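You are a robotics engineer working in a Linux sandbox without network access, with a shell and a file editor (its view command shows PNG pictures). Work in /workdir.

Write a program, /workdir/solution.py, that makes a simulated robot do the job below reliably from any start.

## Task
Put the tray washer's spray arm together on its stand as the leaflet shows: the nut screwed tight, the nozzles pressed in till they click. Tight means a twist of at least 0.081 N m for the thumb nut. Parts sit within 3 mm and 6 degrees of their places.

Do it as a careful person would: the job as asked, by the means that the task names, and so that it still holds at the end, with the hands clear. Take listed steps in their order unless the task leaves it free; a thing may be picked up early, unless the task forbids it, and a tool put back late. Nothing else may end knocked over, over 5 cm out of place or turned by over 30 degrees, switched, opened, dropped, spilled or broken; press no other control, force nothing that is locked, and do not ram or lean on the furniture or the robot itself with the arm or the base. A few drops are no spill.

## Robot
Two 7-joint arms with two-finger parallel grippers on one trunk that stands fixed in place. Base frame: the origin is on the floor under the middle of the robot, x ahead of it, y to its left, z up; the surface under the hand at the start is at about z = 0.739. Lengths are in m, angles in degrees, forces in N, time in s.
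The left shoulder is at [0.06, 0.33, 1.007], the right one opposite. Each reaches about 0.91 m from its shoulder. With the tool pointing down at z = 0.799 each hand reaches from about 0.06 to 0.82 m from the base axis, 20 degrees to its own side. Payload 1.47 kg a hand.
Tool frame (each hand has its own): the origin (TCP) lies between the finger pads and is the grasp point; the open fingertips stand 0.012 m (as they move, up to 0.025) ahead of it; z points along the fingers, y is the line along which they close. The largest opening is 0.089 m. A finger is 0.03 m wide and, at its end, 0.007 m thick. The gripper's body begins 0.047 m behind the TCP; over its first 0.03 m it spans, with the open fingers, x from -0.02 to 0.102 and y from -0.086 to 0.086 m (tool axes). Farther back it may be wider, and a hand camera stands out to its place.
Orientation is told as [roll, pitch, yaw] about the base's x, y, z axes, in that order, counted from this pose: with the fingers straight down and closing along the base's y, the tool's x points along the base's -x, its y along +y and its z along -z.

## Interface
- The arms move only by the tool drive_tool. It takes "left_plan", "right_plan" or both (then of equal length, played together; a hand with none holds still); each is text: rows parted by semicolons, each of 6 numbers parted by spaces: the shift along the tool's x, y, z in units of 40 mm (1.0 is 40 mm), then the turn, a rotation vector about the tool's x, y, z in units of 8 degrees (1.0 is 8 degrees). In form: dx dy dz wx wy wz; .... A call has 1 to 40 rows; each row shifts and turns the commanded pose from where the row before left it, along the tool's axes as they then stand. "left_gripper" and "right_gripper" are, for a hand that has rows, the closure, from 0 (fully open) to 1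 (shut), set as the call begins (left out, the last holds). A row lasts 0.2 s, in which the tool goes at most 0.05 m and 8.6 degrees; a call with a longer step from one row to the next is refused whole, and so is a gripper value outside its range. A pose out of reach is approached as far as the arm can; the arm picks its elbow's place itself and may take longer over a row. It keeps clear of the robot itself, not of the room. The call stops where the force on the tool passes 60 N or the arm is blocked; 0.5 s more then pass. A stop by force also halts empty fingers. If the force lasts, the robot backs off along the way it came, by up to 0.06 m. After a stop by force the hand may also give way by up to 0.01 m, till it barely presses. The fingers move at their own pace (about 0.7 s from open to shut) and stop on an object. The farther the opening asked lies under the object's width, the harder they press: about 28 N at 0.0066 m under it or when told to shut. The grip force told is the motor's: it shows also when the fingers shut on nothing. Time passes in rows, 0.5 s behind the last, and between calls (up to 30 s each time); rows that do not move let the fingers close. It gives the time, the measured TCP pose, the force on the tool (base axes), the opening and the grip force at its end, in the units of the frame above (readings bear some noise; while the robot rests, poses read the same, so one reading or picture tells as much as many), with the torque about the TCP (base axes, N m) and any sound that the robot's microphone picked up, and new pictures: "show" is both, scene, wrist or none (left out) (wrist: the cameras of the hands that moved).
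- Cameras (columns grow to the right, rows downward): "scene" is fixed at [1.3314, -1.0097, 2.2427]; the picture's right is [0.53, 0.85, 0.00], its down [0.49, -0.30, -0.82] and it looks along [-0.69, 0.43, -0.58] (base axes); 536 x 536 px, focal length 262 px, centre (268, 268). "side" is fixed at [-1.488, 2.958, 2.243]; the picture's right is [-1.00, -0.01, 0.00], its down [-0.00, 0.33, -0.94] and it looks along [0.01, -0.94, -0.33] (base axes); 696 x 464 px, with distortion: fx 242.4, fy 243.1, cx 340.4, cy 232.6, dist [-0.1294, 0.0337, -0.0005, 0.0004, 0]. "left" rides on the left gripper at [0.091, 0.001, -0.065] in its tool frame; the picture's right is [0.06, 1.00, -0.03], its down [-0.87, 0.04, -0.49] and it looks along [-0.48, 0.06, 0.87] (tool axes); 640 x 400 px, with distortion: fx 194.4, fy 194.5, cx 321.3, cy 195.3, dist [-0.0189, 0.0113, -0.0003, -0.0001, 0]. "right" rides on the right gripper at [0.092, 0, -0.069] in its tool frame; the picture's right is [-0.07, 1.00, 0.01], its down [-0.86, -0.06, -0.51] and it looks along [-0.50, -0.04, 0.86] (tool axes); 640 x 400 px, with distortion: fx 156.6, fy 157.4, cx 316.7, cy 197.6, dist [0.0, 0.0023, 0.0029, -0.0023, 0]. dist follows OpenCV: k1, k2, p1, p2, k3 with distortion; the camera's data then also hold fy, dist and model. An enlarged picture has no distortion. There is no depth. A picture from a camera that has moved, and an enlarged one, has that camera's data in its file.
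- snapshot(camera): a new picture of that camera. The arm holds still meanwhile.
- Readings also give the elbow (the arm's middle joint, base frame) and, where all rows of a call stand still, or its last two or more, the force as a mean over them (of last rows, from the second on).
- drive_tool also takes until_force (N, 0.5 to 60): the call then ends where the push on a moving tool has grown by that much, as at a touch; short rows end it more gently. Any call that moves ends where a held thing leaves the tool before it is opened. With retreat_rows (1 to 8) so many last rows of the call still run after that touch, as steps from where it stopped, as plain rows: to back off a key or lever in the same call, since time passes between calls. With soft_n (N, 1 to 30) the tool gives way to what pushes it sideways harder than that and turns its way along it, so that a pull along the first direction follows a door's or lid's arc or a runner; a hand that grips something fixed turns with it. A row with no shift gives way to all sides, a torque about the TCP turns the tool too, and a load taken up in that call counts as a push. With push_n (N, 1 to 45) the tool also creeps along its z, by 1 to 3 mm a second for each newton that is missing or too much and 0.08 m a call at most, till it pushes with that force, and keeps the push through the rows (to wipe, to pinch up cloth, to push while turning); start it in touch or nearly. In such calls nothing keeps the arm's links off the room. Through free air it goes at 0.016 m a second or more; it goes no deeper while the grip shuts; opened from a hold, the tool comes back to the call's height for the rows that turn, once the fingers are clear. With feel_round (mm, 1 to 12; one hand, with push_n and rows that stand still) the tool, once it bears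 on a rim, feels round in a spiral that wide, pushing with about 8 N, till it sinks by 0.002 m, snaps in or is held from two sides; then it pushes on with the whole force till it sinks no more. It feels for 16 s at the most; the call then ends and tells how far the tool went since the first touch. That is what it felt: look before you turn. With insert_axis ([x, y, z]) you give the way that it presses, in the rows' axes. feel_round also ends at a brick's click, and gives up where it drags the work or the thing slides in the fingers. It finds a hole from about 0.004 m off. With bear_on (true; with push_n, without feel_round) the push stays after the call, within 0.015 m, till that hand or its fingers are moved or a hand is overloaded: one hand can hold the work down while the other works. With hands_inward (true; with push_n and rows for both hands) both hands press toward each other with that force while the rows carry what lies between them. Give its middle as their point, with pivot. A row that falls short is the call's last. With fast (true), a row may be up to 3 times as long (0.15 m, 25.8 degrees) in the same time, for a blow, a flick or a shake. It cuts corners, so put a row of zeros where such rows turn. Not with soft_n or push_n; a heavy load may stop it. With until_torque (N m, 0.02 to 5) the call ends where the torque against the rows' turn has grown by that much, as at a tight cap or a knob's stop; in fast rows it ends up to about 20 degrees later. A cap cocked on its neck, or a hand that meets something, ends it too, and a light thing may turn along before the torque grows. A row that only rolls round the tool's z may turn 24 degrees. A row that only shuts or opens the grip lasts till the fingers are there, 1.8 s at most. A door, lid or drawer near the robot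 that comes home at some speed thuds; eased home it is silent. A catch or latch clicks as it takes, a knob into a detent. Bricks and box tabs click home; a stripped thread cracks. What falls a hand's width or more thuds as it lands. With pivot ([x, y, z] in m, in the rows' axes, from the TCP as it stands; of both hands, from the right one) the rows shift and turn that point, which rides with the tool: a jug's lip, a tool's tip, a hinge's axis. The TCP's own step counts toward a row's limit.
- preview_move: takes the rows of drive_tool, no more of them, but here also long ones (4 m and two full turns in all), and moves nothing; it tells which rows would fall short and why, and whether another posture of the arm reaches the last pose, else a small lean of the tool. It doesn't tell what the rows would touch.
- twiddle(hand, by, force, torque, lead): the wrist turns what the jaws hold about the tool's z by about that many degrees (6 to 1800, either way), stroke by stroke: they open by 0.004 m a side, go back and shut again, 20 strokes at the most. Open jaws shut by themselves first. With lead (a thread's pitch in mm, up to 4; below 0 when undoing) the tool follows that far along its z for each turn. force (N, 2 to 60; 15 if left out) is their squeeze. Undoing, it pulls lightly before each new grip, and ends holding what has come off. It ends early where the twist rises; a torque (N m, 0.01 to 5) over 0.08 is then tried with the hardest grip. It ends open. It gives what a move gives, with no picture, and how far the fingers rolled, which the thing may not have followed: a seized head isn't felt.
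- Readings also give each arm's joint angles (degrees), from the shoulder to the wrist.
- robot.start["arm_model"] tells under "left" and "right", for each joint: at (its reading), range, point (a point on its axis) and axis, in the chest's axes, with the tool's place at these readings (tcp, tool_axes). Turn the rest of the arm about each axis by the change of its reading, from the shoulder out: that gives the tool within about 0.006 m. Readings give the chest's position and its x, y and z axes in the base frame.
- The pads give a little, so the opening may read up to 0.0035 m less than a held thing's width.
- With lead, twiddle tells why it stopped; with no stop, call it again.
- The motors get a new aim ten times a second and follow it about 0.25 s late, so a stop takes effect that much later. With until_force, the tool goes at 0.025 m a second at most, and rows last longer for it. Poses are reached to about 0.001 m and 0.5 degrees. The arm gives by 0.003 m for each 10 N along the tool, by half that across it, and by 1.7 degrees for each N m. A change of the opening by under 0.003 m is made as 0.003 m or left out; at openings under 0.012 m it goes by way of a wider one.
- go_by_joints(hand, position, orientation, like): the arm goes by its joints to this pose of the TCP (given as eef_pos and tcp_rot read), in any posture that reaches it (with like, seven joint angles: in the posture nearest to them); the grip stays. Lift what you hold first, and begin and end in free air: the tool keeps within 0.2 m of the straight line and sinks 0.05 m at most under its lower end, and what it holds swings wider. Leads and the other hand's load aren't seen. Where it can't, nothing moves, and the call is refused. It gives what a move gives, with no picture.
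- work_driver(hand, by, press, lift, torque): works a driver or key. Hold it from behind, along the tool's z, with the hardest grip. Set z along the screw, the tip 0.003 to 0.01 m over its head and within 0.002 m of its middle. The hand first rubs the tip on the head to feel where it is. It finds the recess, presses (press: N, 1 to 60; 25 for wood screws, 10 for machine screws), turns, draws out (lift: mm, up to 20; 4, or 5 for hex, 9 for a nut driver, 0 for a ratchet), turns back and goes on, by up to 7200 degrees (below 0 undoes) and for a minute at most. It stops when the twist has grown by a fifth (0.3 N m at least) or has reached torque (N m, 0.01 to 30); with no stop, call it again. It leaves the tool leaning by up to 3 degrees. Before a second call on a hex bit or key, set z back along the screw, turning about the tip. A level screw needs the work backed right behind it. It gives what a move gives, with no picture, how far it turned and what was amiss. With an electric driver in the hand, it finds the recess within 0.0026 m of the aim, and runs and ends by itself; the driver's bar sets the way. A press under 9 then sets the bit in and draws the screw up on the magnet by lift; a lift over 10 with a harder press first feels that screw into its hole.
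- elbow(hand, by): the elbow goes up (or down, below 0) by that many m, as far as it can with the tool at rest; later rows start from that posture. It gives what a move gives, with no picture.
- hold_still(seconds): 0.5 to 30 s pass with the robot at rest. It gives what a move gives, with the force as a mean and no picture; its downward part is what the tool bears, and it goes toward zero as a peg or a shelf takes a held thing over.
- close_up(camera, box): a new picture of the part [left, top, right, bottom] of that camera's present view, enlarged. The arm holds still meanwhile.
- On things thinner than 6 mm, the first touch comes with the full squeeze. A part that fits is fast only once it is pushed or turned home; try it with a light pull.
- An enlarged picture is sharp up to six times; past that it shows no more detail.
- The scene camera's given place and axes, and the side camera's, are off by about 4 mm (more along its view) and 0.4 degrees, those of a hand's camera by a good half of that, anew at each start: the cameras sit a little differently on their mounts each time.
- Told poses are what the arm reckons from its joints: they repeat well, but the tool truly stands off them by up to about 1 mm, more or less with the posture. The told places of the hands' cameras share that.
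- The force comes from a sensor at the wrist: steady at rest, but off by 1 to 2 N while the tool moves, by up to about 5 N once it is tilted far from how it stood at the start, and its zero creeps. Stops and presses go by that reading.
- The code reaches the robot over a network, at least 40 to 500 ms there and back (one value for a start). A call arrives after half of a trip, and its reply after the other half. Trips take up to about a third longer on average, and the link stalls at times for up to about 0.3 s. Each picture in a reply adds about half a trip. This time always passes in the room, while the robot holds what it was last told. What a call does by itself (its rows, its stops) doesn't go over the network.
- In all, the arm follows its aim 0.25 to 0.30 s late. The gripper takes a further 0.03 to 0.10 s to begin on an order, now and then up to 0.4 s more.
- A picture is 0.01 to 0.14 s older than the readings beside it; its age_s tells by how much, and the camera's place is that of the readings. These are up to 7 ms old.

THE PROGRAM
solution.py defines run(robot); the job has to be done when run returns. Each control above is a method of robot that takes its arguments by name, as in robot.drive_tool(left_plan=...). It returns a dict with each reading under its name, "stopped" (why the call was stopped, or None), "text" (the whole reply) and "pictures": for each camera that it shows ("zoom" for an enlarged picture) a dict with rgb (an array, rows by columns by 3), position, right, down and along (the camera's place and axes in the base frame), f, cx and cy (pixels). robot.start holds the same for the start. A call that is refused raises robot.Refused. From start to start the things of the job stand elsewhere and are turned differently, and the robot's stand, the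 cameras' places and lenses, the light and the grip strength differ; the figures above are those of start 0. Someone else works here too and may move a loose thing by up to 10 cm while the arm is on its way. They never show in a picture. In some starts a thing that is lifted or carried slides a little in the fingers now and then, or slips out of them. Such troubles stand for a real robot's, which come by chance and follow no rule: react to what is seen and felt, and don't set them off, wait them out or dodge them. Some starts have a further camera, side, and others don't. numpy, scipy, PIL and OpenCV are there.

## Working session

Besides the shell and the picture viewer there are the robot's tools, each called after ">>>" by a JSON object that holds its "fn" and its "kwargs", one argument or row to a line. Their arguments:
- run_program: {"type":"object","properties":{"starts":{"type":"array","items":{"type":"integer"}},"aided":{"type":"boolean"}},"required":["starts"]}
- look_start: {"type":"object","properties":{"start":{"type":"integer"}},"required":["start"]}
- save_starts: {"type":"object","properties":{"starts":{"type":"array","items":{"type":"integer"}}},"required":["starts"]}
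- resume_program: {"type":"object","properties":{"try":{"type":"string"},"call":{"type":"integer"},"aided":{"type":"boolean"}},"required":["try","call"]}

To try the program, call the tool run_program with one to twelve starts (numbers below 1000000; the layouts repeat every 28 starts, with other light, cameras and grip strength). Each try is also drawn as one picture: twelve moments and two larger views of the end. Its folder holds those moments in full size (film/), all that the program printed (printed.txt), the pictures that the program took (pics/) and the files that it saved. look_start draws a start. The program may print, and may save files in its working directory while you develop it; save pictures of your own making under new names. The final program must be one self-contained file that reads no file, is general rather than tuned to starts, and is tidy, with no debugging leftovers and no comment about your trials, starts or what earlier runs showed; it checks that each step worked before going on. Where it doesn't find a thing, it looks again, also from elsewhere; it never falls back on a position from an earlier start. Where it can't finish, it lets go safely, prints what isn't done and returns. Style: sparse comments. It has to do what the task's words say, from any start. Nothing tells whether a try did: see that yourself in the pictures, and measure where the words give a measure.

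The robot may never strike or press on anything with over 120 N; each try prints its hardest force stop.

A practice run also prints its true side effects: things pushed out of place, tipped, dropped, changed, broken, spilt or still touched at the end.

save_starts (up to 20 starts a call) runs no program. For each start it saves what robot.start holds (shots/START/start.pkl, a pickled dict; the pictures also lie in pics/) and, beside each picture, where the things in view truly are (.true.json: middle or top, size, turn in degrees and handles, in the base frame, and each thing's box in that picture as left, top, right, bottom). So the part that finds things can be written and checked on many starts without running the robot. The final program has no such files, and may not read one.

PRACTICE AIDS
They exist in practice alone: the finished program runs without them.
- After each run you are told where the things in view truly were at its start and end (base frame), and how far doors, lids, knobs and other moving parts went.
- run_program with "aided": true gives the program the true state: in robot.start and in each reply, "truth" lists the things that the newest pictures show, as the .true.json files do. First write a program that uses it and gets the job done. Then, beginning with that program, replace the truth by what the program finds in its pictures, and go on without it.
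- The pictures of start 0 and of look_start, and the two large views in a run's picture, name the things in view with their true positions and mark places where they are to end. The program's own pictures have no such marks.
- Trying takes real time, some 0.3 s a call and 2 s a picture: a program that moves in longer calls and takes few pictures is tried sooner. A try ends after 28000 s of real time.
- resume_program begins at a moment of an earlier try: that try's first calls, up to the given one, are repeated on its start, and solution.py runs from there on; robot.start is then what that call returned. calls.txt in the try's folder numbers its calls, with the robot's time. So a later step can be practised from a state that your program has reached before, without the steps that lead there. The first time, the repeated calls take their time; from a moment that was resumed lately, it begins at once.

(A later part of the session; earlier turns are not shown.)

View /workdir/pics/m0.png

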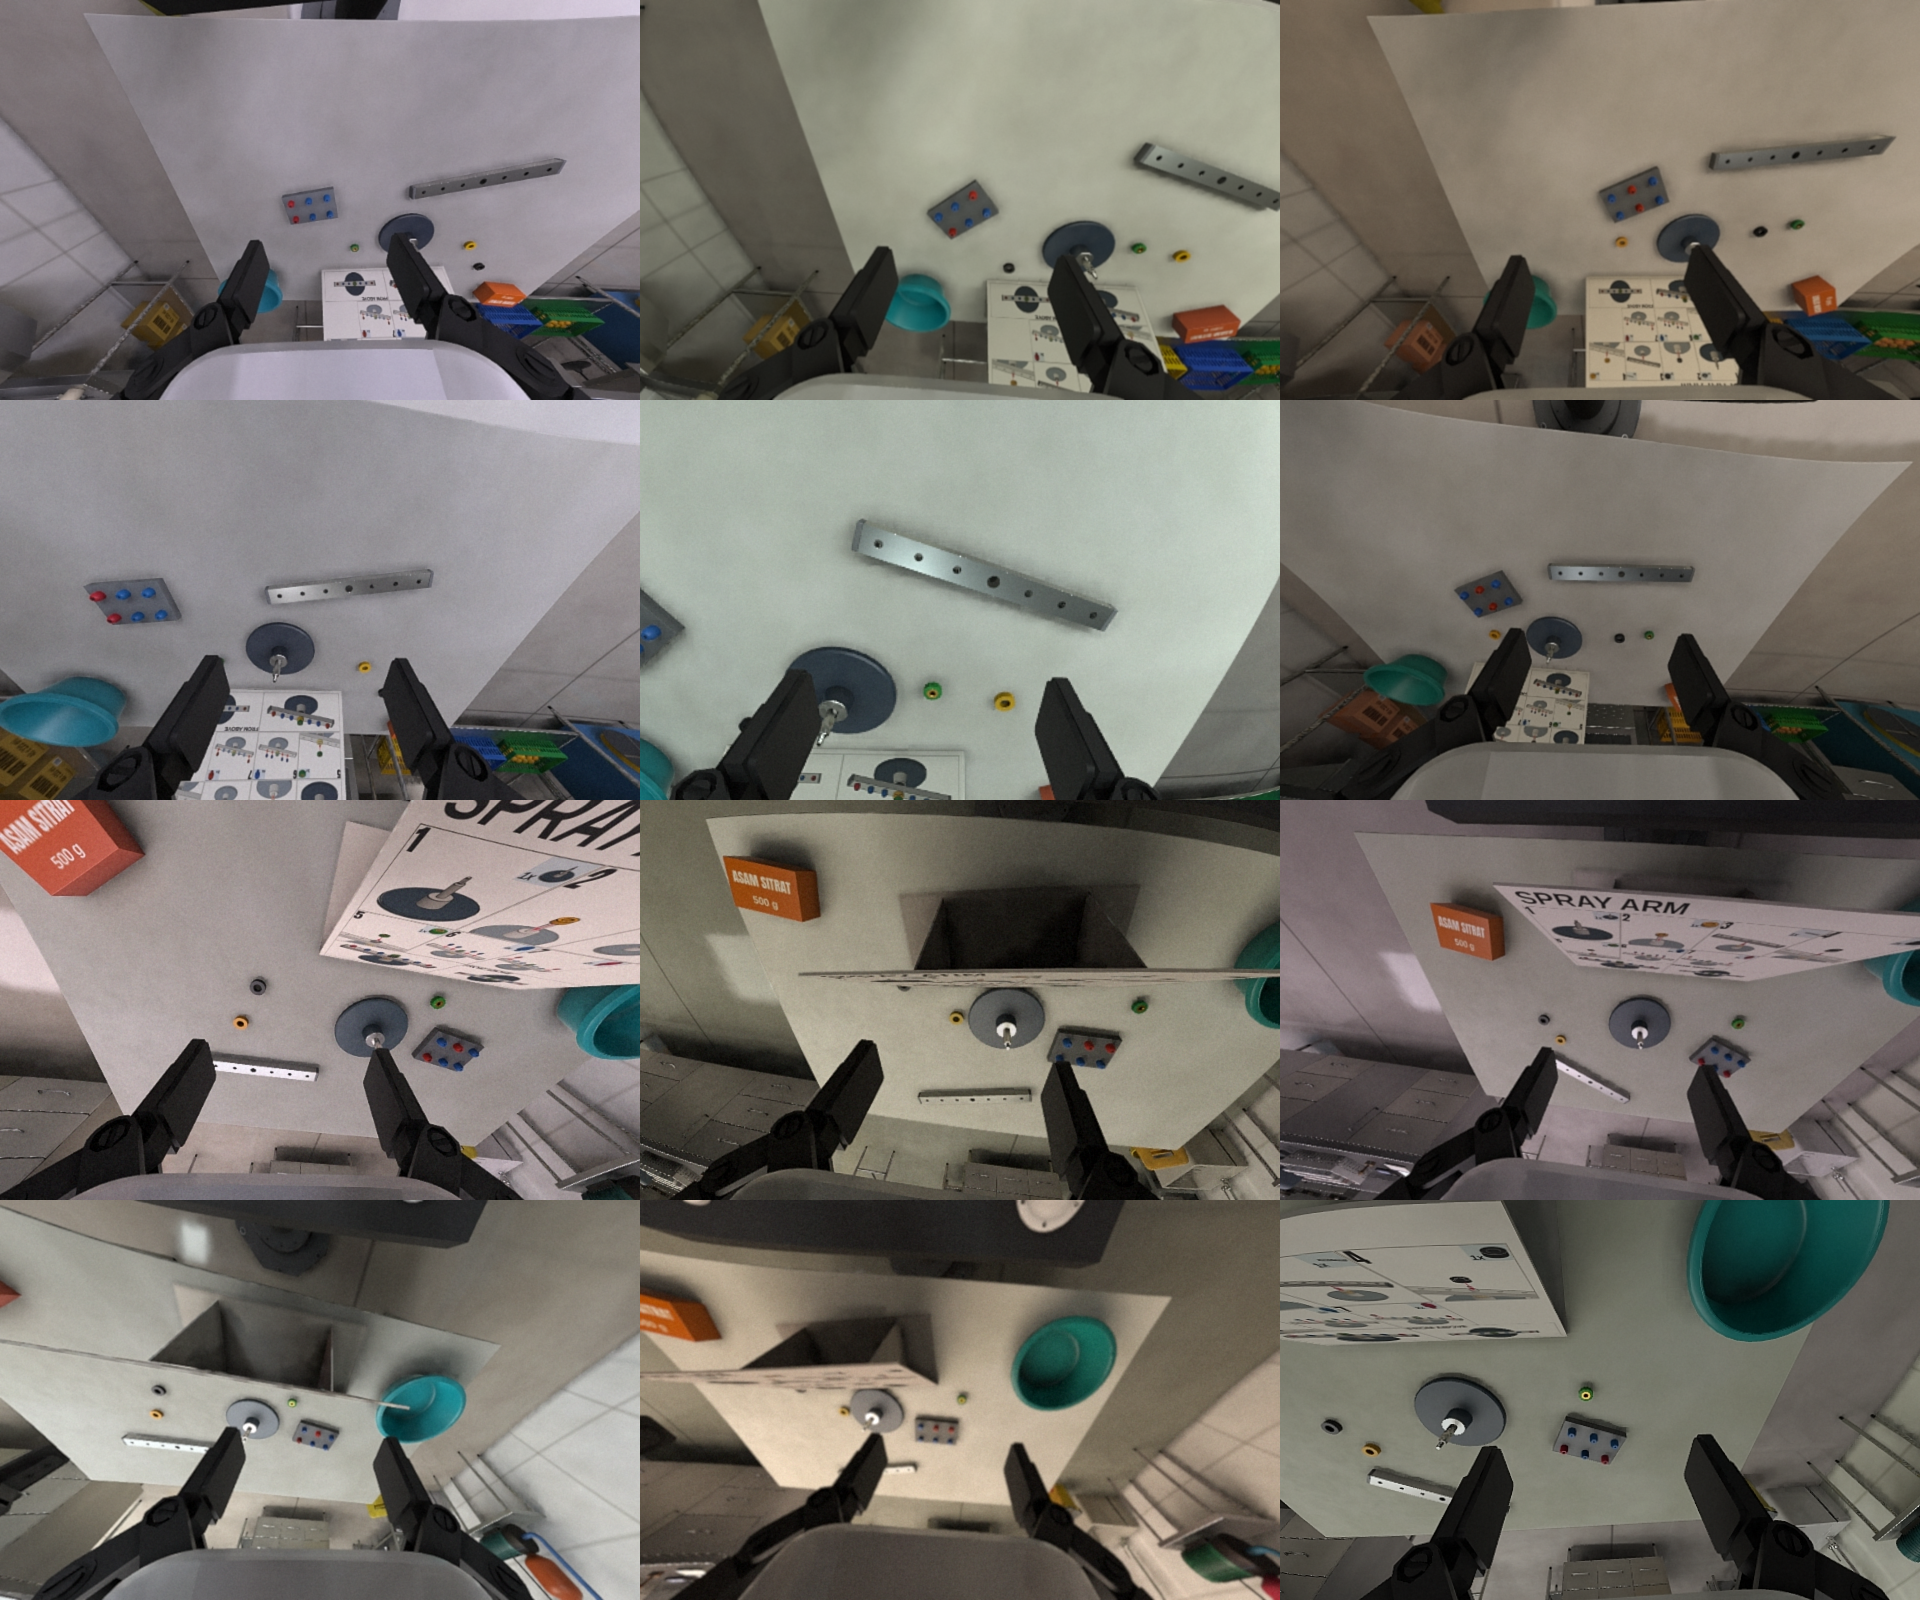

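```bash
cd /workdir; cat > solution.py <<'E'
import numpy as np, pickle
from scipy.spatial.transform import Rotation as Rot
def run(robot):
    s=robot.start
    T={t['name']:t for t in s['truth']}
    print(T.keys())
    st=np.array(T['spindle stand']['centre'])
    near = T['spindle stand']['yaw']>0
    r=robot.close_up(camera='scene',box=[230,250,480,500])
    print(r['text'], {k:(v if k!='rgb' else v.shape) for k,v in r['pictures']['zoom'].items()})
    if not near:
        r=robot.go_by_joints(hand='left',position=[0.7,0.1,1.05],orientation=[0,-40,0])
    else:
        r=robot.drive_tool(left_plan='0 0 -1 0 0 0;0 0 -1 0 0 0;0 0 -1 0 0 0')
        r=robot.go_by_joints(hand='left',position=[0.65,0.2,1.15],orientation=[0,0,180])
        print(r['text'])
        r=robot.go_by_joints(hand='left',position=[0.65,0.05,1.0],orientation=[0,-20,180])
    print(r['text'])
    r=robot.snapshot(camera='left')
    print(r['text'])
    r=robot.close_up(camera='left',box=[160,50,480,300])
    print(r['text'], {k:(v if k!='rgb' else v.shape) for k,v in r['pictures']['zoom'].items()})
E
```

```text
(no output)
```

>>> {"fn": "run_program", "kwargs": {
  "starts": [0,4],
  "aided": true
}}

```text
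start 0: the program ran to its end; ended at 3 s after 4 calls; force stops 0; side effects: none; picture: runs/003_start0/film.png
truly, at the start (base frame, m): spindle stand middle [0.709, 0.075, 0.787], turned -90.0 degrees; black bearing ring middle [0.878, 0.375, 0.744], turned -89.0 degrees; yellow bearing ring middle [0.766, 0.298, 0.744], turned -95.0 degrees; spray arm middle [0.523, 0.222, 0.749], turned -81.0 degrees; red nozzle middle [0.557, -0.27, 0.759], turned 68.0 degrees; blue nozzle middle [0.545, -0.172, 0.759], turned 56.0 degrees; blue nozzle middle [0.604, -0.215, 0.759], turned 38.0 degrees; blue nozzle middle [0.598, -0.166, 0.759], turned 164.0 degrees; blue nozzle middle [0.551, -0.221, 0.759], turned -100.0 degrees; red nozzle middle [0.61, -0.263, 0.759], turned -74.0 degrees; thumb nut middle [0.75, -0.086, 0.747], turned -99.0 degrees; nozzle holder middle [0.578, -0.218, 0.748], turned -83.0 degrees
truly, at the end (base frame, m): spindle stand middle [0.709, 0.075, 0.787], turned -90.0 degrees; black bearing ring middle [0.878, 0.375, 0.744], turned -89.0 degrees; yellow bearing ring middle [0.766, 0.298, 0.744], turned -95.0 degrees; spray arm middle [0.523, 0.222, 0.749], turned -81.0 degrees; red nozzle middle [0.557, -0.27, 0.759], turned 68.0 degrees; blue nozzle middle [0.545, -0.172, 0.759], turned 56.0 degrees; blue nozzle middle [0.604, -0.215, 0.759], turned 38.0 degrees; blue nozzle middle [0.598, -0.166, 0.759], turned 164.0 degrees; blue nozzle middle [0.551, -0.221, 0.759], turned -100.0 degrees; red nozzle middle [0.61, -0.263, 0.759], turned -74.0 degrees; thumb nut middle [0.75, -0.086, 0.747], turned -99.0 degrees; nozzle holder middle [0.578, -0.218, 0.748], turned -83.0 degrees; leaflet middle [0.968, 0.02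, 0.881], turned -91.0 degrees
dict_keys(['spindle stand', 'black bearing ring', 'yellow bearing ring', 'spray arm', 'red nozzle', 'blue nozzle', 'thumb nut', 'nozzle holder'])
2.14 times; it has an f, cx and cy of its own {'position': array([ 1.3314, -1.0097,  2.2427]), 'right': array([0.5298, 0.8481, 0.    ]), 'down': array([ 0.4883, -0.305 , -0.8177]), 'along': array([-0.6935,  0.4332, -0.5757]), 'f': 562.4, 'cx': 81.5, 'cy': 38.6, 'age_s': 0.072, 'rgb': (536, 536, 3)}
time_s: 2.3
left_eef_pos: [0.7001, 0.0997, 1.0493]
left_tcp_rot: [0.2, -39.8, 0.0]
left_contact_force: [0.2, -0.2, 0.2]
left_ft_torque: [0.0, 0.08, 0.03]
left_width: 0.0888
left_finger_force: 0.0
left_joint angles: [12.7, 16.1, 10.9, 98.3, -33.3, 32.4, -134.7]
left_elbow: [0.1861, 0.2919, 1.274]
right_eef_pos: [0.4257, -0.1818, 1.0521]
right_tcp_rot: [0.0, 0.0, 0.0]
right_contact_force: [0.1, -0.1, -0.1]
right_ft_torque: [0.01, 0.01, 0.0]
right_width: 0.0888
right_finger_force: 0.0
right_joint angles: [65.8, -21.4, -36.7, 119.5, -12.9, 78.1, -146.3]
right_elbow: [0.0611, -0.404, 1.2947]
chest position: [0.0001, 0.0, 1.0068]
chest axes: [[1.0, 0.0, 0.0], [0.0, 1.0, 0.0], [0.0, 0.0, 1.0]]
taken
1.58 times; it has an f, cx and cy of its own {'position': array([0.5875, 0.1016, 1.0412]), 'right': array([-0.0674,  0.9977, -0.0104]), 'down': array([0.3592, 0.034 , 0.9326]), 'along': array([ 0.9309,  0.0591, -0.3606]), 'f': 306.6, 'cx': 321.9, 'cy': 230.3, 'age_s': 0.096, 'rgb': (397, 640, 3)}

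start 4: the program crashed; ended at 2 s after 3 calls; force stops 0; side effects: none; picture: runs/003_start4/film.png
truly, at the start (base frame, m): spindle stand middle [0.652, 0.0, 0.796], turned 81.0 degrees; yellow bearing ring middle [0.652, -0.304, 0.753], turned 35.0 degrees; black bearing ring middle [0.558, -0.26, 0.753], turned 81.0 degrees; spray arm middle [0.794, -0.283, 0.758], turned 84.0 degrees; red nozzle middle [0.678, 0.218, 0.768], turned 4.0 degrees; blue nozzle middle [0.744, 0.25, 0.768], turned 114.0 degrees; blue nozzle middle [0.693, 0.266, 0.768], turned 19.0 degrees; blue nozzle middle [0.664, 0.171, 0.768], turned 126.0 degrees; blue nozzle middle [0.73, 0.203, 0.768], turned -21.0 degrees; red nozzle middle [0.715, 0.155, 0.768], turned -90.0 degrees; thumb nut middle [0.566, 0.128, 0.755], turned 98.0 degrees; leaflet middle [0.405, 0.083, 0.883], turned 84.0 degrees; citric acid box middle [0.345, -0.497, 0.772], turned 119.0 degrees
truly, at the end (base frame, m): spindle stand middle [0.652, 0.0, 0.796], turned 81.0 degrees; yellow bearing ring middle [0.652, -0.304, 0.753], turned 35.0 degrees; black bearing ring middle [0.558, -0.26, 0.753], turned 81.0 degrees; spray arm middle [0.794, -0.283, 0.758], turned 84.0 degrees; red nozzle middle [0.678, 0.218, 0.768], turned 4.0 degrees; blue nozzle middle [0.744, 0.25, 0.768], turned 114.0 degrees; blue nozzle middle [0.693, 0.266, 0.768], turned 19.0 degrees; blue nozzle middle [0.664, 0.171, 0.768], turned 126.0 degrees; blue nozzle middle [0.73, 0.203, 0.768], turned -21.0 degrees; red nozzle middle [0.715, 0.155, 0.768], turned -90.0 degrees; thumb nut middle [0.566, 0.128, 0.755], turned 98.0 degrees; leaflet middle [0.405, 0.083, 0.883], turned 84.0 degrees; citric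 acid box middle [0.345, -0.497, 0.772], turned 119.0 degrees
dict_keys(['spindle stand', 'yellow bearing ring', 'black bearing ring', 'spray arm', 'red nozzle', 'blue nozzle', 'thumb nut', 'leaflet', 'citric acid box'])
2.14 times; it has an f, cx and cy of its own {'position': array([ 1.6434, -2.9959,  2.3036]), 'right': array([ 0.9631, -0.2692,  0.    ]), 'down': array([-0.0958, -0.3426, -0.9346]), 'along': array([ 0.2516,  0.9001, -0.3557]), 'f': 529.9, 'cx': 81.5, 'cy': 38.6, 'age_s': 0.074, 'rgb': (536, 536, 3)}
Traceback (most recent call last):
  File "solution.py", line 15, in run
    r=robot.go_by_joints(hand='left',position=[0.65,0.2,1.15],orientation=[0,0,180])
Refused: it found no way there; nothing moved
```

```bash
cd /workdir; ls -R runs/003_start0 runs/003_start4 | head -80; cat runs/003_start0/calls.txt
```

```text
runs/003_start0:
calls.txt
film
film.png
pics
printed.txt
solution.py

runs/003_start0/film:
00_0s.png
01_0s.png
02_0s.png
03_0s.png
04_0s.png
05_0s.png
06_3s.png
07_3s.png
08_3s.png
09_3s.png
10_3s.png
11_3s.png

runs/003_start0/pics:
000_left.json
000_left.png
000_right.json
000_right.png
000_scene.json
000_scene.png
000_side.json
000_side.png
001_zoom.json
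001_zoom.png
003_left.json
003_left.png
004_zoom.json
004_zoom.png

runs/003_start4:
calls.txt
film
film.png
pics
printed.txt
solution.py

runs/003_start4/film:
00_0s.png
01_0s.png
02_0s.png
03_0s.png
04_0s.png
05_0s.png
06_2s.png
07_2s.png
08_2s.png
09_2s.png
10_2s.png
11_2s.png

runs/003_start4/pics:
000_left.json
000_left.png
000_right.json
000_right.png
000_scene.json
000_scene.png
000_side.json
000_side.png
001_zoom.json
001_zoom.png
1 0.2 s close_up
2 2.3 s go_by_joints
3 2.5 s snapshot
4 2.9 s close_up
```

View /workdir/runs/003_start0/pics/004_zoom.png

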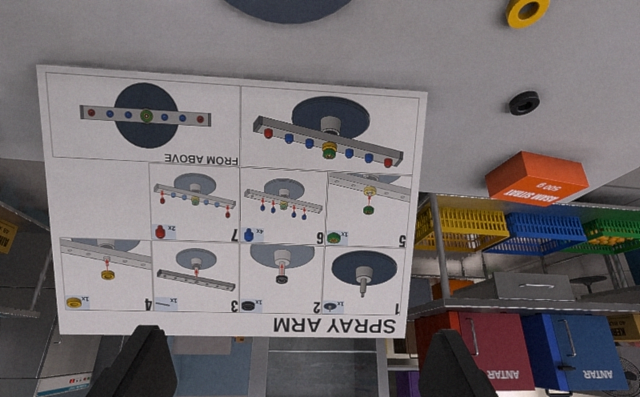

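View /workdir/runs/003_start4/film.png

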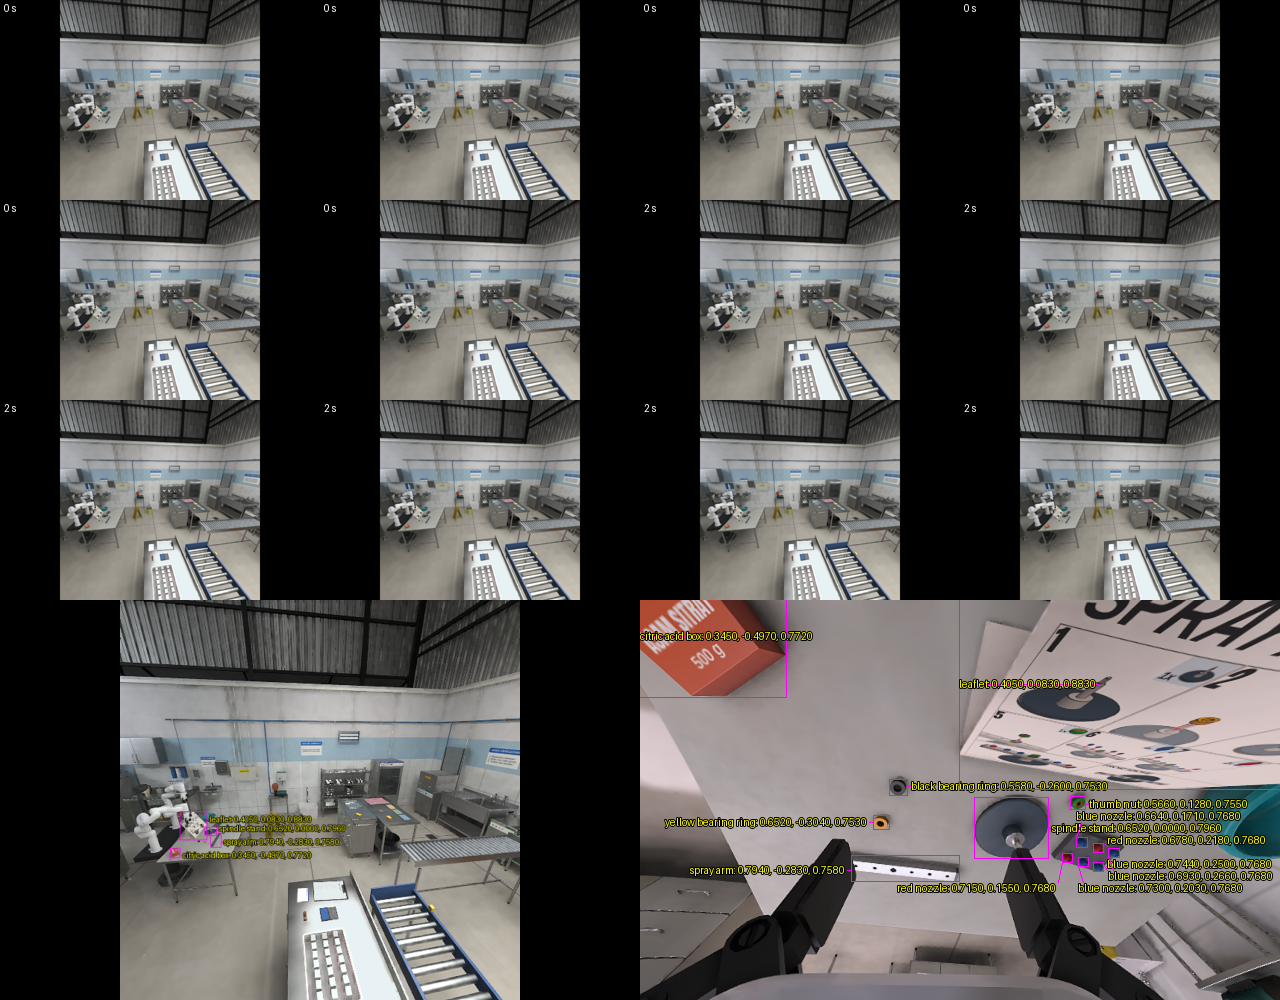

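```bash
mkdir -p /workdir/dev; cd /workdir; cat > dev/x0.py <<'E'
import numpy as np, pickle
from scipy.spatial.transform import Rotation as Rot
R0=np.diag([-1.,1,-1])
def ori(yaw=0,tilt=0,az=0):
    ax=np.array([np.sin(np.radians(az)),-np.cos(np.radians(az)),0])
    return Rot.from_rotvec(ax*np.radians(tilt)).as_matrix()@Rot.from_euler('z',yaw,degrees=True).as_matrix()@R0
class B:
    def __init__(s,robot):
        s.r=robot; s.last=dict(robot.start); s.f=open('log.txt','w')
    def log(s,*a):
        print(*a,file=s.f,flush=True)
    def call(s,n,**k):
        r=getattr(s.r,n)(**k); s.last.update(r); return r
    def pose(s,h):
        return np.array(s.last[h+'_eef_pos']),Rot.from_euler('xyz',s.last[h+'_tcp_rot'],degrees=True).as_matrix()@R0
    def rows(s,h,p,R,step=0.04,turn=8):
        p0,Ra=s.pose(h); p=np.array(p,float)
        if R is None: R=Ra
        w=Rot.from_matrix(Ra.T@R).as_rotvec()
        n=int(max(1,np.ceil(np.linalg.norm(p-p0)/step),np.ceil(np.degrees(np.linalg.norm(w))/turn)))
        out=[]
        for i in range(n):
            Ri=Ra@Rot.from_rotvec(w*i/n).as_matrix()
            out.append(' '.join('%.5f'%v for v in np.r_[Ri.T@(p-p0)/n/0.04,np.degrees(w)/n/8]))
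        return out
    def st(s,h):
        L=s.last
        return f"t{L['time_s']} p{L[h+'_eef_pos']} r{L[h+'_tcp_rot']} F{L[h+'_contact_force']} T{L[h+'_ft_torque']} w{L[h+'_width']} g{L[h+'_finger_force']} q{L[h+'_joint angles']} e{L[h+'_elbow']} {L['stopped']} "+' | '.join(l for l in L['text'].split('\n') if not l.startswith(('left_','right_','chest','time_s')))
    def go(s,h,p,R=None,step=0.04,grip=None,turn=8,**k):
        rows=s.rows(h,p,R,step,turn)
        if grip is not None: k[h+'_gripper']=grip
        for i in range(0,len(rows),40):
            r=s.call('drive_tool',**{h+'_plan':';'.join(rows[i:i+40])},**k)
            if r['stopped']: break
        s.log('go',h,np.round(p,4),s.st(h))
        return r
    def zoom(s,h,P,half):
        c=s.call('snapshot',camera=h)['pictures'][h]
        d=np.array(P)-c['position']; z=d@c['along']
        u=c['cx']+c['f']*(d@c['right'])/z; v=c['cy']+c['f']*(d@c['down'])/z
        w=max(54,half*c['f']/z*1.6); hh=w/1.6
        box=[int(max(0,u-w)),int(max(0,v-hh)),int(min(640,u+w)),int(min(400,v+hh))]
        r=s.call('close_up',camera=h,box=box); s.log(box,r['text'],r['pictures']['zoom']['rgb'].shape)
        return r['pictures']['zoom']
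E
cat dev/x0.py > solution.py; cat >> solution.py <<'E'
def run(robot):
    b=B(robot); T={t['name']:t for t in robot.start['truth']}
    C=lambda n:np.array(T[n]['centre'])
    b.log(robot.start['truth'][0])
    h='left'
    for p,R in [([0.739,0.03,0.83],ori()),([0.709,0.075,0.83],ori()),([0.878,0.375,0.75],ori()),([0.878,0.375,0.75],ori(0,30)),([0.6,0.2,0.95],ori(-100))]:
        r=robot.preview_move(left_plan=';'.join(b.rows(h,p,R)))
        b.log('PREVIEW',p,r)
    b.go(h,[0.72,0.05,1.02],ori(0,35))
    b.zoom(h,[0.93,0.02,0.88],0.16)
    b.zoom(h,[0.95,0.12,0.92],0.07)
    b.zoom(h,[0.95,-0.08,0.92],0.07)
    st=C('spindle stand')
    b.go(h,st+[-0.04,0,0.10],ori(0,40))
    b.zoom(h,st,0.06)
    b.go(h,st+[0,0,0.085],ori(0,0))
    b.zoom(h,st+[0,0,0.03],0.04)
    p=C('yellow bearing ring'); b.go(h,p+[-0.02,0,0.13]);b.go(h,p+[-0.02,0,0.05],ori(0,15)); b.zoom(h,p,0.025)
    p=C('spray arm'); b.go(h,p+[0,0,0.13],ori());b.zoom(h,p,0.12); b.go(h,p+[0,0,0.05]); b.zoom(h,p,0.04)
    b.go(h,[0.45,0.35,1.0])
    h='right'
    p=C('thumb nut'); b.go(h,p+[-0.02,0,0.15],ori(0,25));b.go(h,p+[-0.02,0,0.06],ori(0,25)); b.zoom(h,p,0.025)
    p=C('nozzle holder'); b.go(h,p+[0,0,0.13],ori());b.zoom(h,p,0.08); b.go(h,p+[-0.04,0,0.07],ori(0,25)); b.zoom(h,p+[-0.025,0,0.01],0.03)
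E
```

```text
(no output)
```

>>> {"fn": "run_program", "kwargs": {
  "starts": [0],
  "aided": true
}}

```text
start 0: the program ran to its end; ended at 38 s after 39 calls; force stops 0; side effects: none; picture: runs/004_start0/film.png
truly, at the start (base frame, m): spindle stand middle [0.709, 0.075, 0.787], turned -90.0 degrees; black bearing ring middle [0.878, 0.375, 0.744], turned -89.0 degrees; yellow bearing ring middle [0.766, 0.298, 0.744], turned -95.0 degrees; spray arm middle [0.523, 0.222, 0.749], turned -81.0 degrees; red nozzle middle [0.557, -0.27, 0.759], turned 68.0 degrees; blue nozzle middle [0.545, -0.172, 0.759], turned 56.0 degrees; blue nozzle middle [0.604, -0.215, 0.759], turned 38.0 degrees; blue nozzle middle [0.598, -0.166, 0.759], turned 164.0 degrees; blue nozzle middle [0.551, -0.221, 0.759], turned -100.0 degrees; red nozzle middle [0.61, -0.263, 0.759], turned -74.0 degrees; thumb nut middle [0.75, -0.086, 0.747], turned -99.0 degrees; nozzle holder middle [0.578, -0.218, 0.748], turned -83.0 degrees
truly, at the end (base frame, m): spindle stand middle [0.709, 0.075, 0.787], turned -90.0 degrees; black bearing ring middle [0.878, 0.375, 0.744], turned -89.0 degrees; yellow bearing ring middle [0.766, 0.298, 0.744], turned -95.0 degrees; spray arm middle [0.523, 0.222, 0.749], turned -81.0 degrees; red nozzle middle [0.557, -0.27, 0.759], turned 68.0 degrees; blue nozzle middle [0.545, -0.172, 0.759], turned 56.0 degrees; blue nozzle middle [0.604, -0.215, 0.759], turned 38.0 degrees; blue nozzle middle [0.598, -0.166, 0.759], turned 164.0 degrees; blue nozzle middle [0.551, -0.221, 0.759], turned -100.0 degrees; red nozzle middle [0.61, -0.263, 0.759], turned -74.0 degrees; thumb nut middle [0.75, -0.086, 0.747],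 turned -99.0 degrees; nozzle holder middle [0.578, -0.218, 0.748], turned -83.0 degrees; descaling basin middle [0.893, -0.454, 0.78], turned -93.0 degrees
```

```bash
cd /workdir; cat > dev/mont.py <<'E'
import sys
from PIL import Image, ImageDraw
# mont.py out cols scale files...
out,cols,sc=sys.argv[1],int(sys.argv[2]),float(sys.argv[3]); fs=sys.argv[4:]
ims=[Image.open(f).convert('RGB') for f in fs]
w=int(max(i.width for i in ims)*sc); h=int(max(i.height for i in ims)*sc)
M=Image.new('RGB',(w*cols,h*((len(ims)+cols-1)//cols)))
for k,(f,i) in enumerate(zip(fs,ims)):
    i=i.resize((int(i.width*sc),int(i.height*sc)),Image.LANCZOS)
    d=ImageDraw.Draw(i); t=f.replace('runs/','').replace('/pics','').replace('.png','')[-34:]
    d.rectangle([0,0,6*len(t)+2,11],fill=(0,0,0)); d.text((1,0),t,fill=(255,255,0))
    M.paste(i,((k%cols)*w,(k//cols)*h))
M.save(out)
E
cat runs/004_start0/log.txt | cut -c1-520; python3 dev/mont.py pics/a.png 3 1 runs/004_start0/pics/*zoom.png
```

```text
{'name': 'spindle stand', 'centre': [0.709, 0.075, 0.787], 'size': [0.17, 0.17, 0.096], 'yaw': -90.0, 'tilt': 0, 'foot_top_z': [0.739, 0.835]}
PREVIEW [0.739, 0.03, 0.83] {'stopped': None, 'text': 'left hand would fall short: row 10 (row 10: the arm is stretched; short by 0.028 m and 0.0 degrees; no clear posture reaches the last pose from here; it does with the tool turned by [0.0, -30.0, 0.0] degrees about the base axes)', 'left hand would fall short': 'row 10 (row 10: the arm is stretched; short by 0.028 m and 0.0 degrees; no clear posture reaches the last pose from here; it does with the tool turned by [0.0, -30.0, 0.0] degrees about the base axes)', 
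PREVIEW [0.709, 0.075, 0.83] {'stopped': None, 'text': 'every row is in reach', 'every row is in reach': '', 'truth': [{'name': 'spindle stand', 'centre': [0.709, 0.075, 0.787], 'size': [0.17, 0.17, 0.096], 'yaw': -90.0, 'tilt': 0, 'foot_top_z': [0.739, 0.835]}, {'name': 'black bearing ring', 'centre': [0.878, 0.375, 0.744], 'size': [0.032, 0.031, 0.01], 'yaw': -89.0, 'tilt': 0, 'foot_top_z': [0.739, 0.75]}, {'name': 'yellow bearing ring', 'centre': [0.766, 0.298, 0.744], 'size': [0.032, 0.031, 0.01], 'yaw': -95.0,
PREVIEW [0.878, 0.375, 0.75] {'stopped': None, 'text': 'left hand would fall short: row 12, 13, 14, 15 (row 12: joint 7 at its end (1 is at the shoulder); short by 0.01 m and 0.0 degrees; no clear posture reaches the last pose from here)', 'left hand would fall short': 'row 12, 13, 14, 15 (row 12: joint 7 at its end (1 is at the shoulder); short by 0.01 m and 0.0 degrees; no clear posture reaches the last pose from here)', 'truth': [{'name': 'spindle stand', 'centre': [0.709, 0.075, 0.787], 'size': [0.17, 0.17, 0.0
PREVIEW [0.878, 0.375, 0.75] {'stopped': None, 'text': 'every row is in reach', 'every row is in reach': '', 'truth': [{'name': 'spindle stand', 'centre': [0.709, 0.075, 0.787], 'size': [0.17, 0.17, 0.096], 'yaw': -90.0, 'tilt': 0, 'foot_top_z': [0.739, 0.835]}, {'name': 'black bearing ring', 'centre': [0.878, 0.375, 0.744], 'size': [0.032, 0.031, 0.01], 'yaw': -89.0, 'tilt': 0, 'foot_top_z': [0.739, 0.75]}, {'name': 'yellow bearing ring', 'centre': [0.766, 0.298, 0.744], 'size': [0.032, 0.031, 0.01], 'yaw': -95.0,
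PREVIEW [0.6, 0.2, 0.95] {'stopped': None, 'text': 'left hand would fall short: row 9, 10, 11, 12, 13 (row 9: joint 7 at its end (1 is at the shoulder); short by 0.014 m and 8.0 degrees; another posture of the arm reaches the last pose)', 'left hand would fall short': 'row 9, 10, 11, 12, 13 (row 9: joint 7 at its end (1 is at the shoulder); short by 0.014 m and 8.0 degrees; another posture of the arm reaches the last pose)', 'truth': [{'name': 'spindle stand', 'centre': [0.709, 0.075, 0.787], 'size': [0.17, 0.17, 0
go left [0.72 0.05 1.02] t4.4 p[0.7206, 0.0502, 1.02] r[0.0, -34.6, 0.0] F[0.0, 0.3, -0.1] T[-0.05, 0.01, -0.01] w0.0888 g0.0 q[43.8, 28.3, -22.7, 85.7, -7.1, 36.6, -148.9] e[0.2051, 0.2189, 1.242] None left joints allow a turn about the tool's z of: [30.0, -360.0]
[149, 114, 434, 292] 2.21 times; it has an f, cx and cy of its own (397, 640, 3)
[284, 191, 407, 268] 5.12 times; it has an f, cx and cy of its own (397, 640, 3)
[170, 187, 297, 266] 4.98 times; it has an f, cx and cy of its own (397, 640, 3)
go left [0.669 0.075 0.887] t9.2 p[0.6702, 0.0751, 0.8862] r[0.1, -40.4, 0.0] F[-0.1, -0.1, -0.2] T[0.0, 0.0, 0.02] w0.0888 g0.0 q[55.0, 29.9, -34.7, 113.1, -22.5, 5.9, -128.8] e[0.1902, 0.1972, 1.2401] None left joints allow a turn about the tool's z of: [70.0, -360.0]
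[201, 93, 417, 228] 2.92 times; it has an f, cx and cy of its own (397, 640, 3)
go left [0.709 0.075 0.872] t12.7 p[0.7086, 0.0746, 0.8727] r[0.1, 0.0, 0.1] F[0.3, 0.1, 0.0] T[-0.02, 0.04, 0.0] w0.0888 g0.3 q[23.8, 55.1, -4.9, 49.8, 4.1, 75.3, -160.0] e[0.309, 0.2248, 1.132] None left joints allow a turn about the tool's z of: [20.0, -350.0]
[224, 171, 390, 275] 3.80 times; it has an f, cx and cy of its own (397, 640, 3)
go left [0.746 0.298 0.874] t15.5 p[0.7465, 0.2996, 0.874] r[0.1, 0.0, 0.1] F[0.2, 0.7, -0.1] T[-0.09, 0.02, 0.0] w0.0888 g0.0 q[-0.6, 51.4, 6.2, 56.2, -5.2, 72.7, -175.1] e[0.3219, 0.327, 1.1488] None left joints allow a turn about the tool's z of: [0.0, -360.0]
go left [0.746 0.298 0.794] t17.9 p[0.7457, 0.2962, 0.7934] r[-0.1, -15.0, -0.2] F[-0.1, 0.0, -0.1] T[-0.01, -0.01, 0.0] w0.0888 g0.0 q[-6.2, 44.7, 11.3, 87.2, -14.3, 34.3, -168.6] e[0.3019, 0.3462, 1.1789] None left joints allow a turn about the tool's z of: [20.0, -360.0]
[254, 198, 362, 265] 5.90 times; it has an f, cx and cy of its own (397, 640, 3)
go left [0.523 0.222 0.879] t21.0 p[0.5229, 0.222, 0.8785] r[0.0, -0.2, 0.0] F[-0.3, 0.0, -0.1] T[0.01, -0.04, 0.0] w0.0888 g0.1 q[-7.3, 7.7, 20.9, 123.7, -3.8, 48.9, -164.1] e[0.1499, 0.3229, 1.2909] None left joints allow a turn about the tool's z of: [10.0, -340.0]
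[134, 72, 482, 290] 1.81 times; it has an f, cx and cy of its own (397, 640, 3)
go left [0.523 0.222 0.799] t22.9 p[0.5237, 0.222, 0.7994] r[0.0, -0.1, 0.0] F[-0.2, -0.1, 0.2] T[0.02, -0.02, 0.01] w0.0888 g0.1 q[-6.0, 17.1, 19.2, 126.9, -9.3, 37.2, -160.2] e[0.1949, 0.327, 1.272] None left joints allow a turn about the tool's z of: [50.0, -360.0]
[220, 173, 392, 280] 3.69 times; it has an f, cx and cy of its own (397, 640, 3)
go left [0.45 0.35 1.  ] t26.0 p[0.4489, 0.3501, 1.0] r[-0.1, -0.3, 0.0] F[-0.1, 0.0, 0.1] T[-0.01, 0.02, 0.0] w0.0888 g0.0 q[27.0, -19.0, -26.7, 128.6, -8.9, 68.5, -175.2] e[0.0251, 0.374, 1.2989] None left joints allow a turn about the tool's z of: [0.0, -360.0]
go right [ 0.73  -0.086  0.897] t29.5 p[0.7304, -0.086, 0.8982] r[0.0, -24.8, -0.1] F[0.0, -0.1, 0.2] T[0.03, 0.01, 0.01] w0.0888 g0.1 q[47.4, 41.4, -33.4, 85.4, 18.7, 36.2, -167.5] e[0.2349, -0.183, 1.1981] None right joints allow a turn about the tool's z of: [360.0, -40.0]
go right [ 0.73  -0.086  0.807] t31.0 p[0.7301, -0.0858, 0.8073] r[0.0, -25.3, -0.2] F[0.0, 0.0, 0.3] T[0.01, 0.02, 0.0] w0.0888 g0.1 q[38.2, 46.6, -20.4, 88.6, 8.5, 23.8, -160.1] e[0.265, -0.1921, 1.1729] None right joints allow a turn about the tool's z of: [360.0, -50.0]
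[267, 169, 375, 237] 5.86 times; it has an f, cx and cy of its own (397, 640, 3)
go right [ 0.578 -0.218  0.878] t33.9 p[0.5787, -0.2186, 0.8784] r[0.3, -0.1, 0.1] F[-0.3, -0.5, 0.0] T[0.05, -0.05, 0.0] w0.0888 g0.1 q[30.8, 17.9, -20.4, 110.6, 8.1, 52.7, -173.7] e[0.1869, -0.2759, 1.2711] None right joints allow a turn about the tool's z of: [360.0, 0.0]
[229, 124, 413, 239] 3.45 times; it has an f, cx and cy of its own (397, 640, 3)
go right [ 0.538 -0.218  0.818] t37.1 p[0.5385, -0.2196, 0.8172] r[-0.2, -25.0, 0.4] F[-0.2, 0.4, 0.4] T[-0.04, 0.01, -0.03] w0.0888 g0.0 q[42.5, 11.4, -29.8, 144.1, -14.0, 1.7, -152.0] e[0.1529, -0.2801, 1.285] None right joints allow a turn about the tool's z of: [360.0, -50.0]
[269, 167, 377, 235] 5.85 times; it has an f, cx and cy of its own (397, 640, 3)
```

View /workdir/pics/a.png

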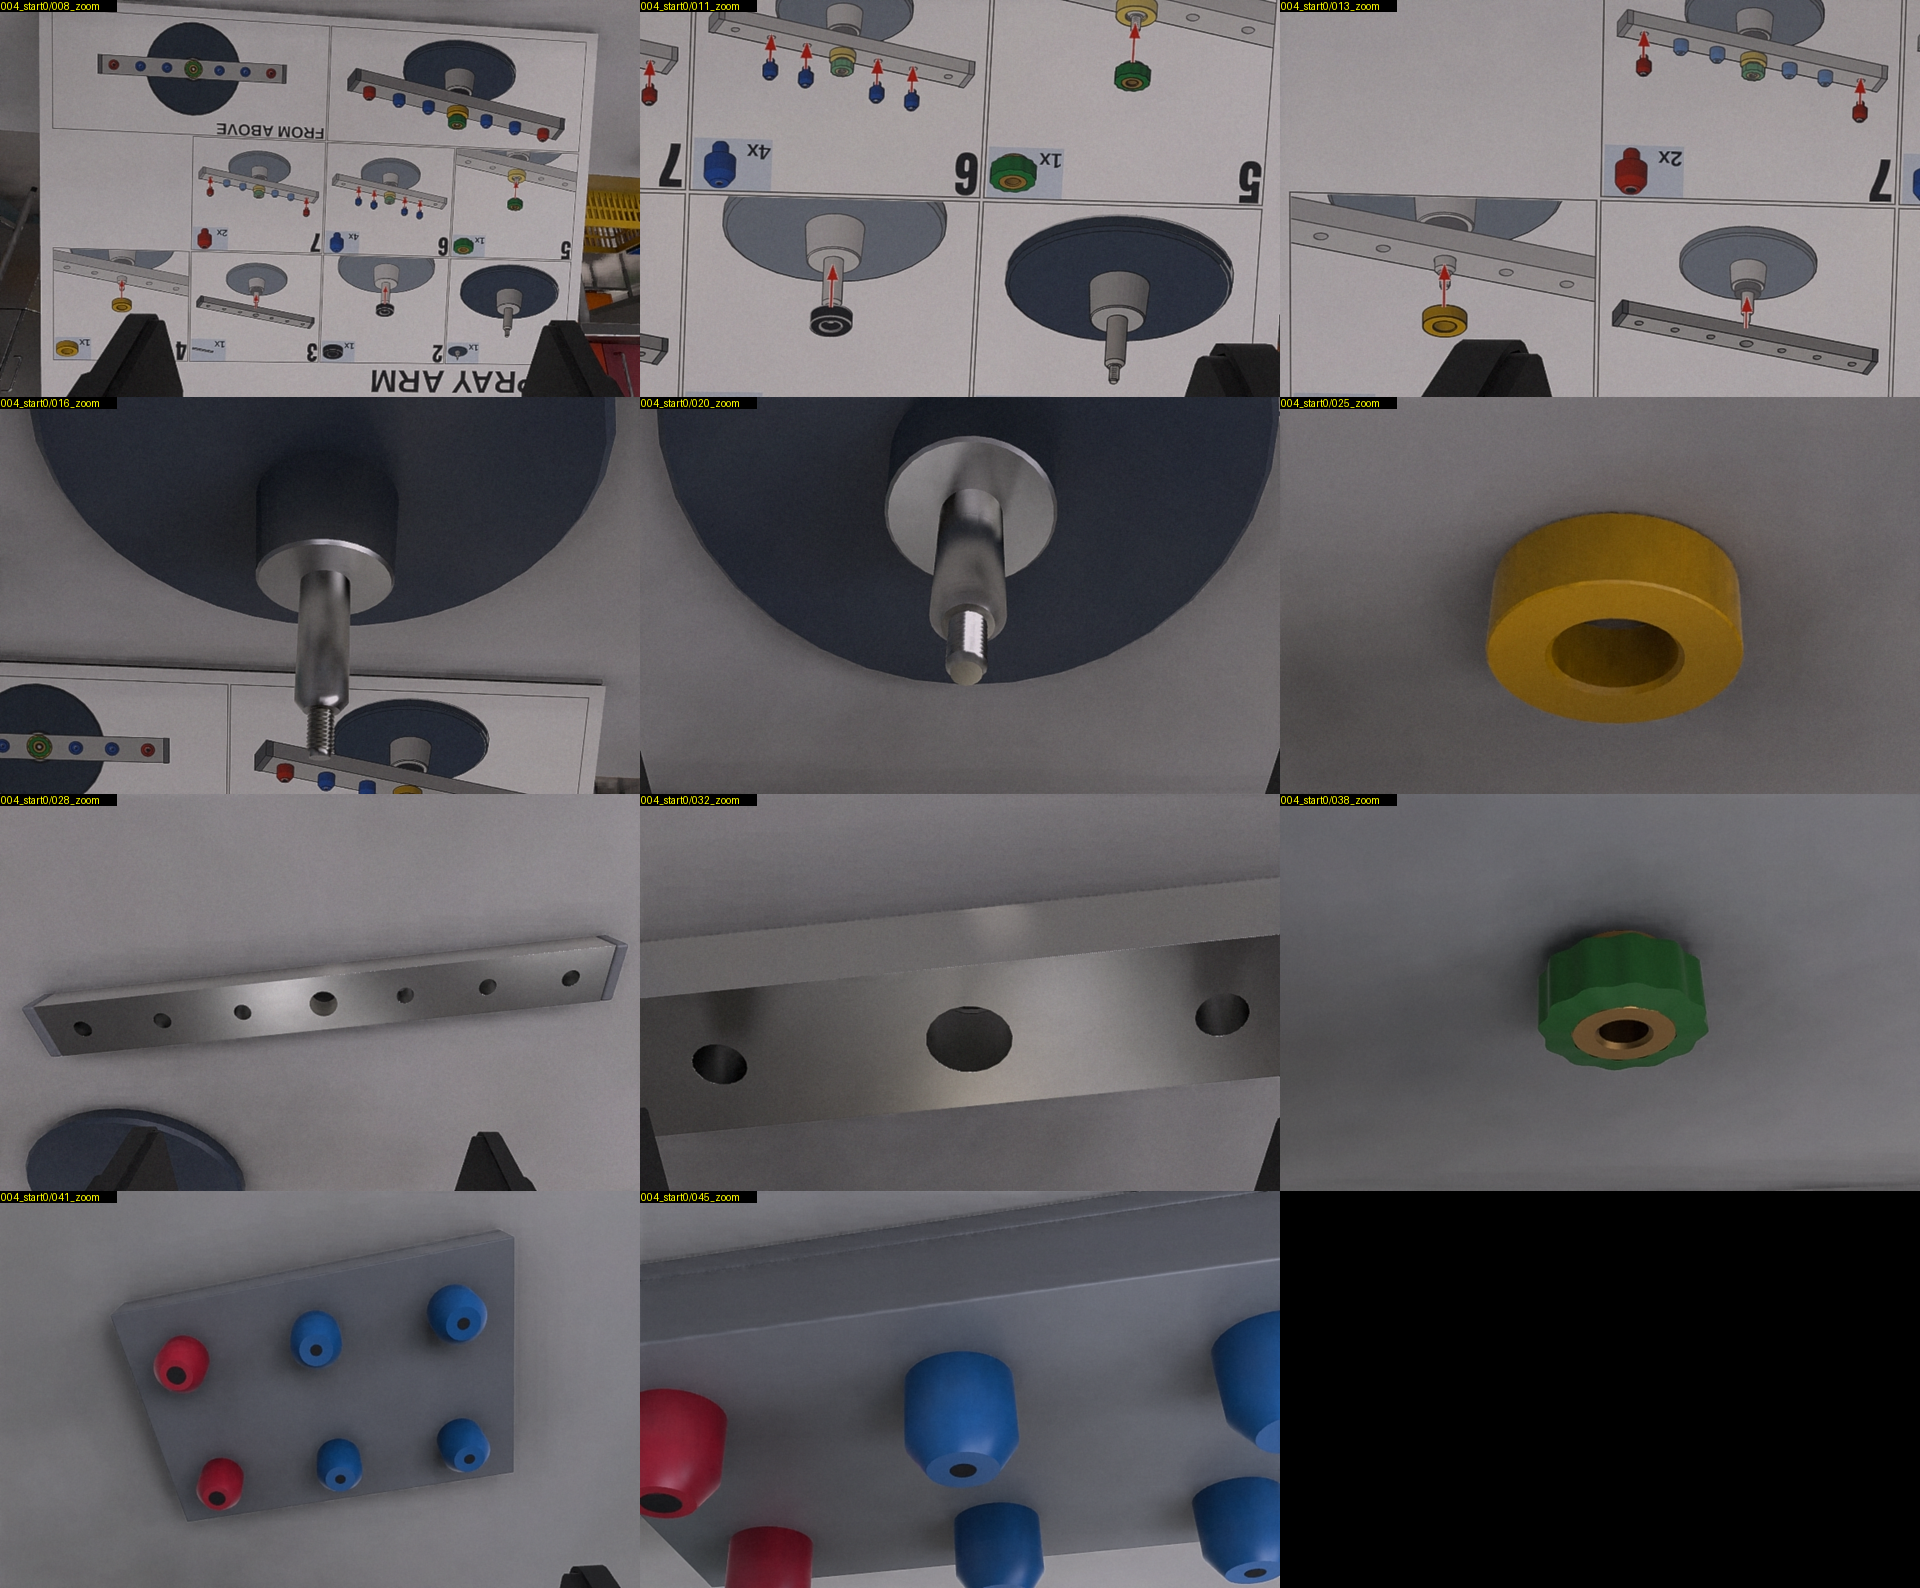

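```bash
cd /workdir; cat > dev/u.py <<'E'
import json,numpy as np,cv2
from PIL import Image
def load(f):
    c=json.load(open(f+'.json')); c['rgb']=np.array(Image.open(f+'.png').convert('RGB'))
    for k in('position','right','down','along'): c[k]=np.array(c[k])
    return c
def ray(c,u,v):
    d=c['along']+c['right']*(u-c['cx'])/c['f']+c['down']*(v-c['cy'])/c.get('fy',c['f']); return d
def onz(c,u,v,z):
    d=ray(c,u,v); return c['position']+d*(z-c['position'][2])/d[2]
def onx(c,u,v,x):
    d=ray(c,u,v); return c['position']+d*(x-c['position'][0])/d[0]
E
python3 - <<'E'
import sys; sys.path.insert(0,'dev')
from u import *
np.set_printoptions(precision=4,suppress=True)
P='runs/004_start0/pics/'
c=load(P+'016_zoom'); print({k:v for k,v in c.items() if k!='rgb'})
for n,(a,b,v) in dict(collar=(256,395,577-397),shaft0=(300,350,582-397),shaft1=(295,348,700-397),stud0=(307,335,712-397),stud1=(307,335,750-397)).items():
    A,B=onx(c,a,v,.709),onx(c,b,v,.709); print(n,(A+B)/2-[0,0,.739],np.linalg.norm(A-B))
c=load(P+'028_zoom')
H=np.array([onz(c,u,v-794,.7585) for u,v in[(82,1028),(162,1020),(242,1012),(323,1003),(405,995),(487,987),(571,978),(40,1032),(620,972)]]); print(H,np.linalg.norm(H-H[3],axis=1))
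c=load(P+'032_zoom')
print(np.linalg.norm(onz(c,926-640,1040-794,.7585)-onz(c,1012-640,1037-794,.7585)),np.linalg.norm(onz(c,719-640,1045-794,.7585)-onz(c,721-640,1084-794,.7585)))
c=load(P+'025_zoom')
for a,b in[(1487,1743),(1545,1685),(1551,1679)]: print(np.linalg.norm(onz(c,a-1280,650-397,.7495)-onz(c,b-1280,650-397,.7495)),onz(c,(a+b)/2-1280,650-397,.7495))
E
```

```text
{'position': array([0.5577, 0.0764, 0.8768]), 'right': array([-0.0675,  0.9977, -0.0116]), 'down': array([0.3512, 0.0346, 0.9357]), 'along': array([ 0.9339,  0.059 , -0.3527]), 'f': 567.8, 'cx': 356.1, 'cy': 300.5, 'age_s': 0.071}
collar [0.709  0.0762 0.0412] 0.04288091853502881
shaft0 [0.709  0.076  0.0431] 0.015366084060964813
shaft1 [0.709  0.0762 0.0818] 0.015005155023314516
stud0 [0.709  0.0761 0.0854] 0.007864031669240153
stud1 [0.709  0.0765 0.0964] 0.007673612823685891
[[0.5476 0.0807 0.7585]
 [0.5401 0.1285 0.7585]
 [0.5327 0.1759 0.7585]
 [0.5246 0.2235 0.7585]
 [0.5173 0.2713 0.7585]
 [0.51   0.3187 0.7585]
 [0.5021 0.3667 0.7585]
 [0.5514 0.0555 0.7585]
 [0.497  0.3942 0.7585]] [0.1447 0.0963 0.0483 0.     0.0483 0.0963 0.1449 0.1702 0.1729]
0.01664637995841405 0.010313927702514466
0.03343469230533985 [0.7698 0.2996 0.7495]
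0.0182844888711057 [0.7698 0.2996 0.7495]
0.016717240023939567 [0.7698 0.2996 0.7495]
```

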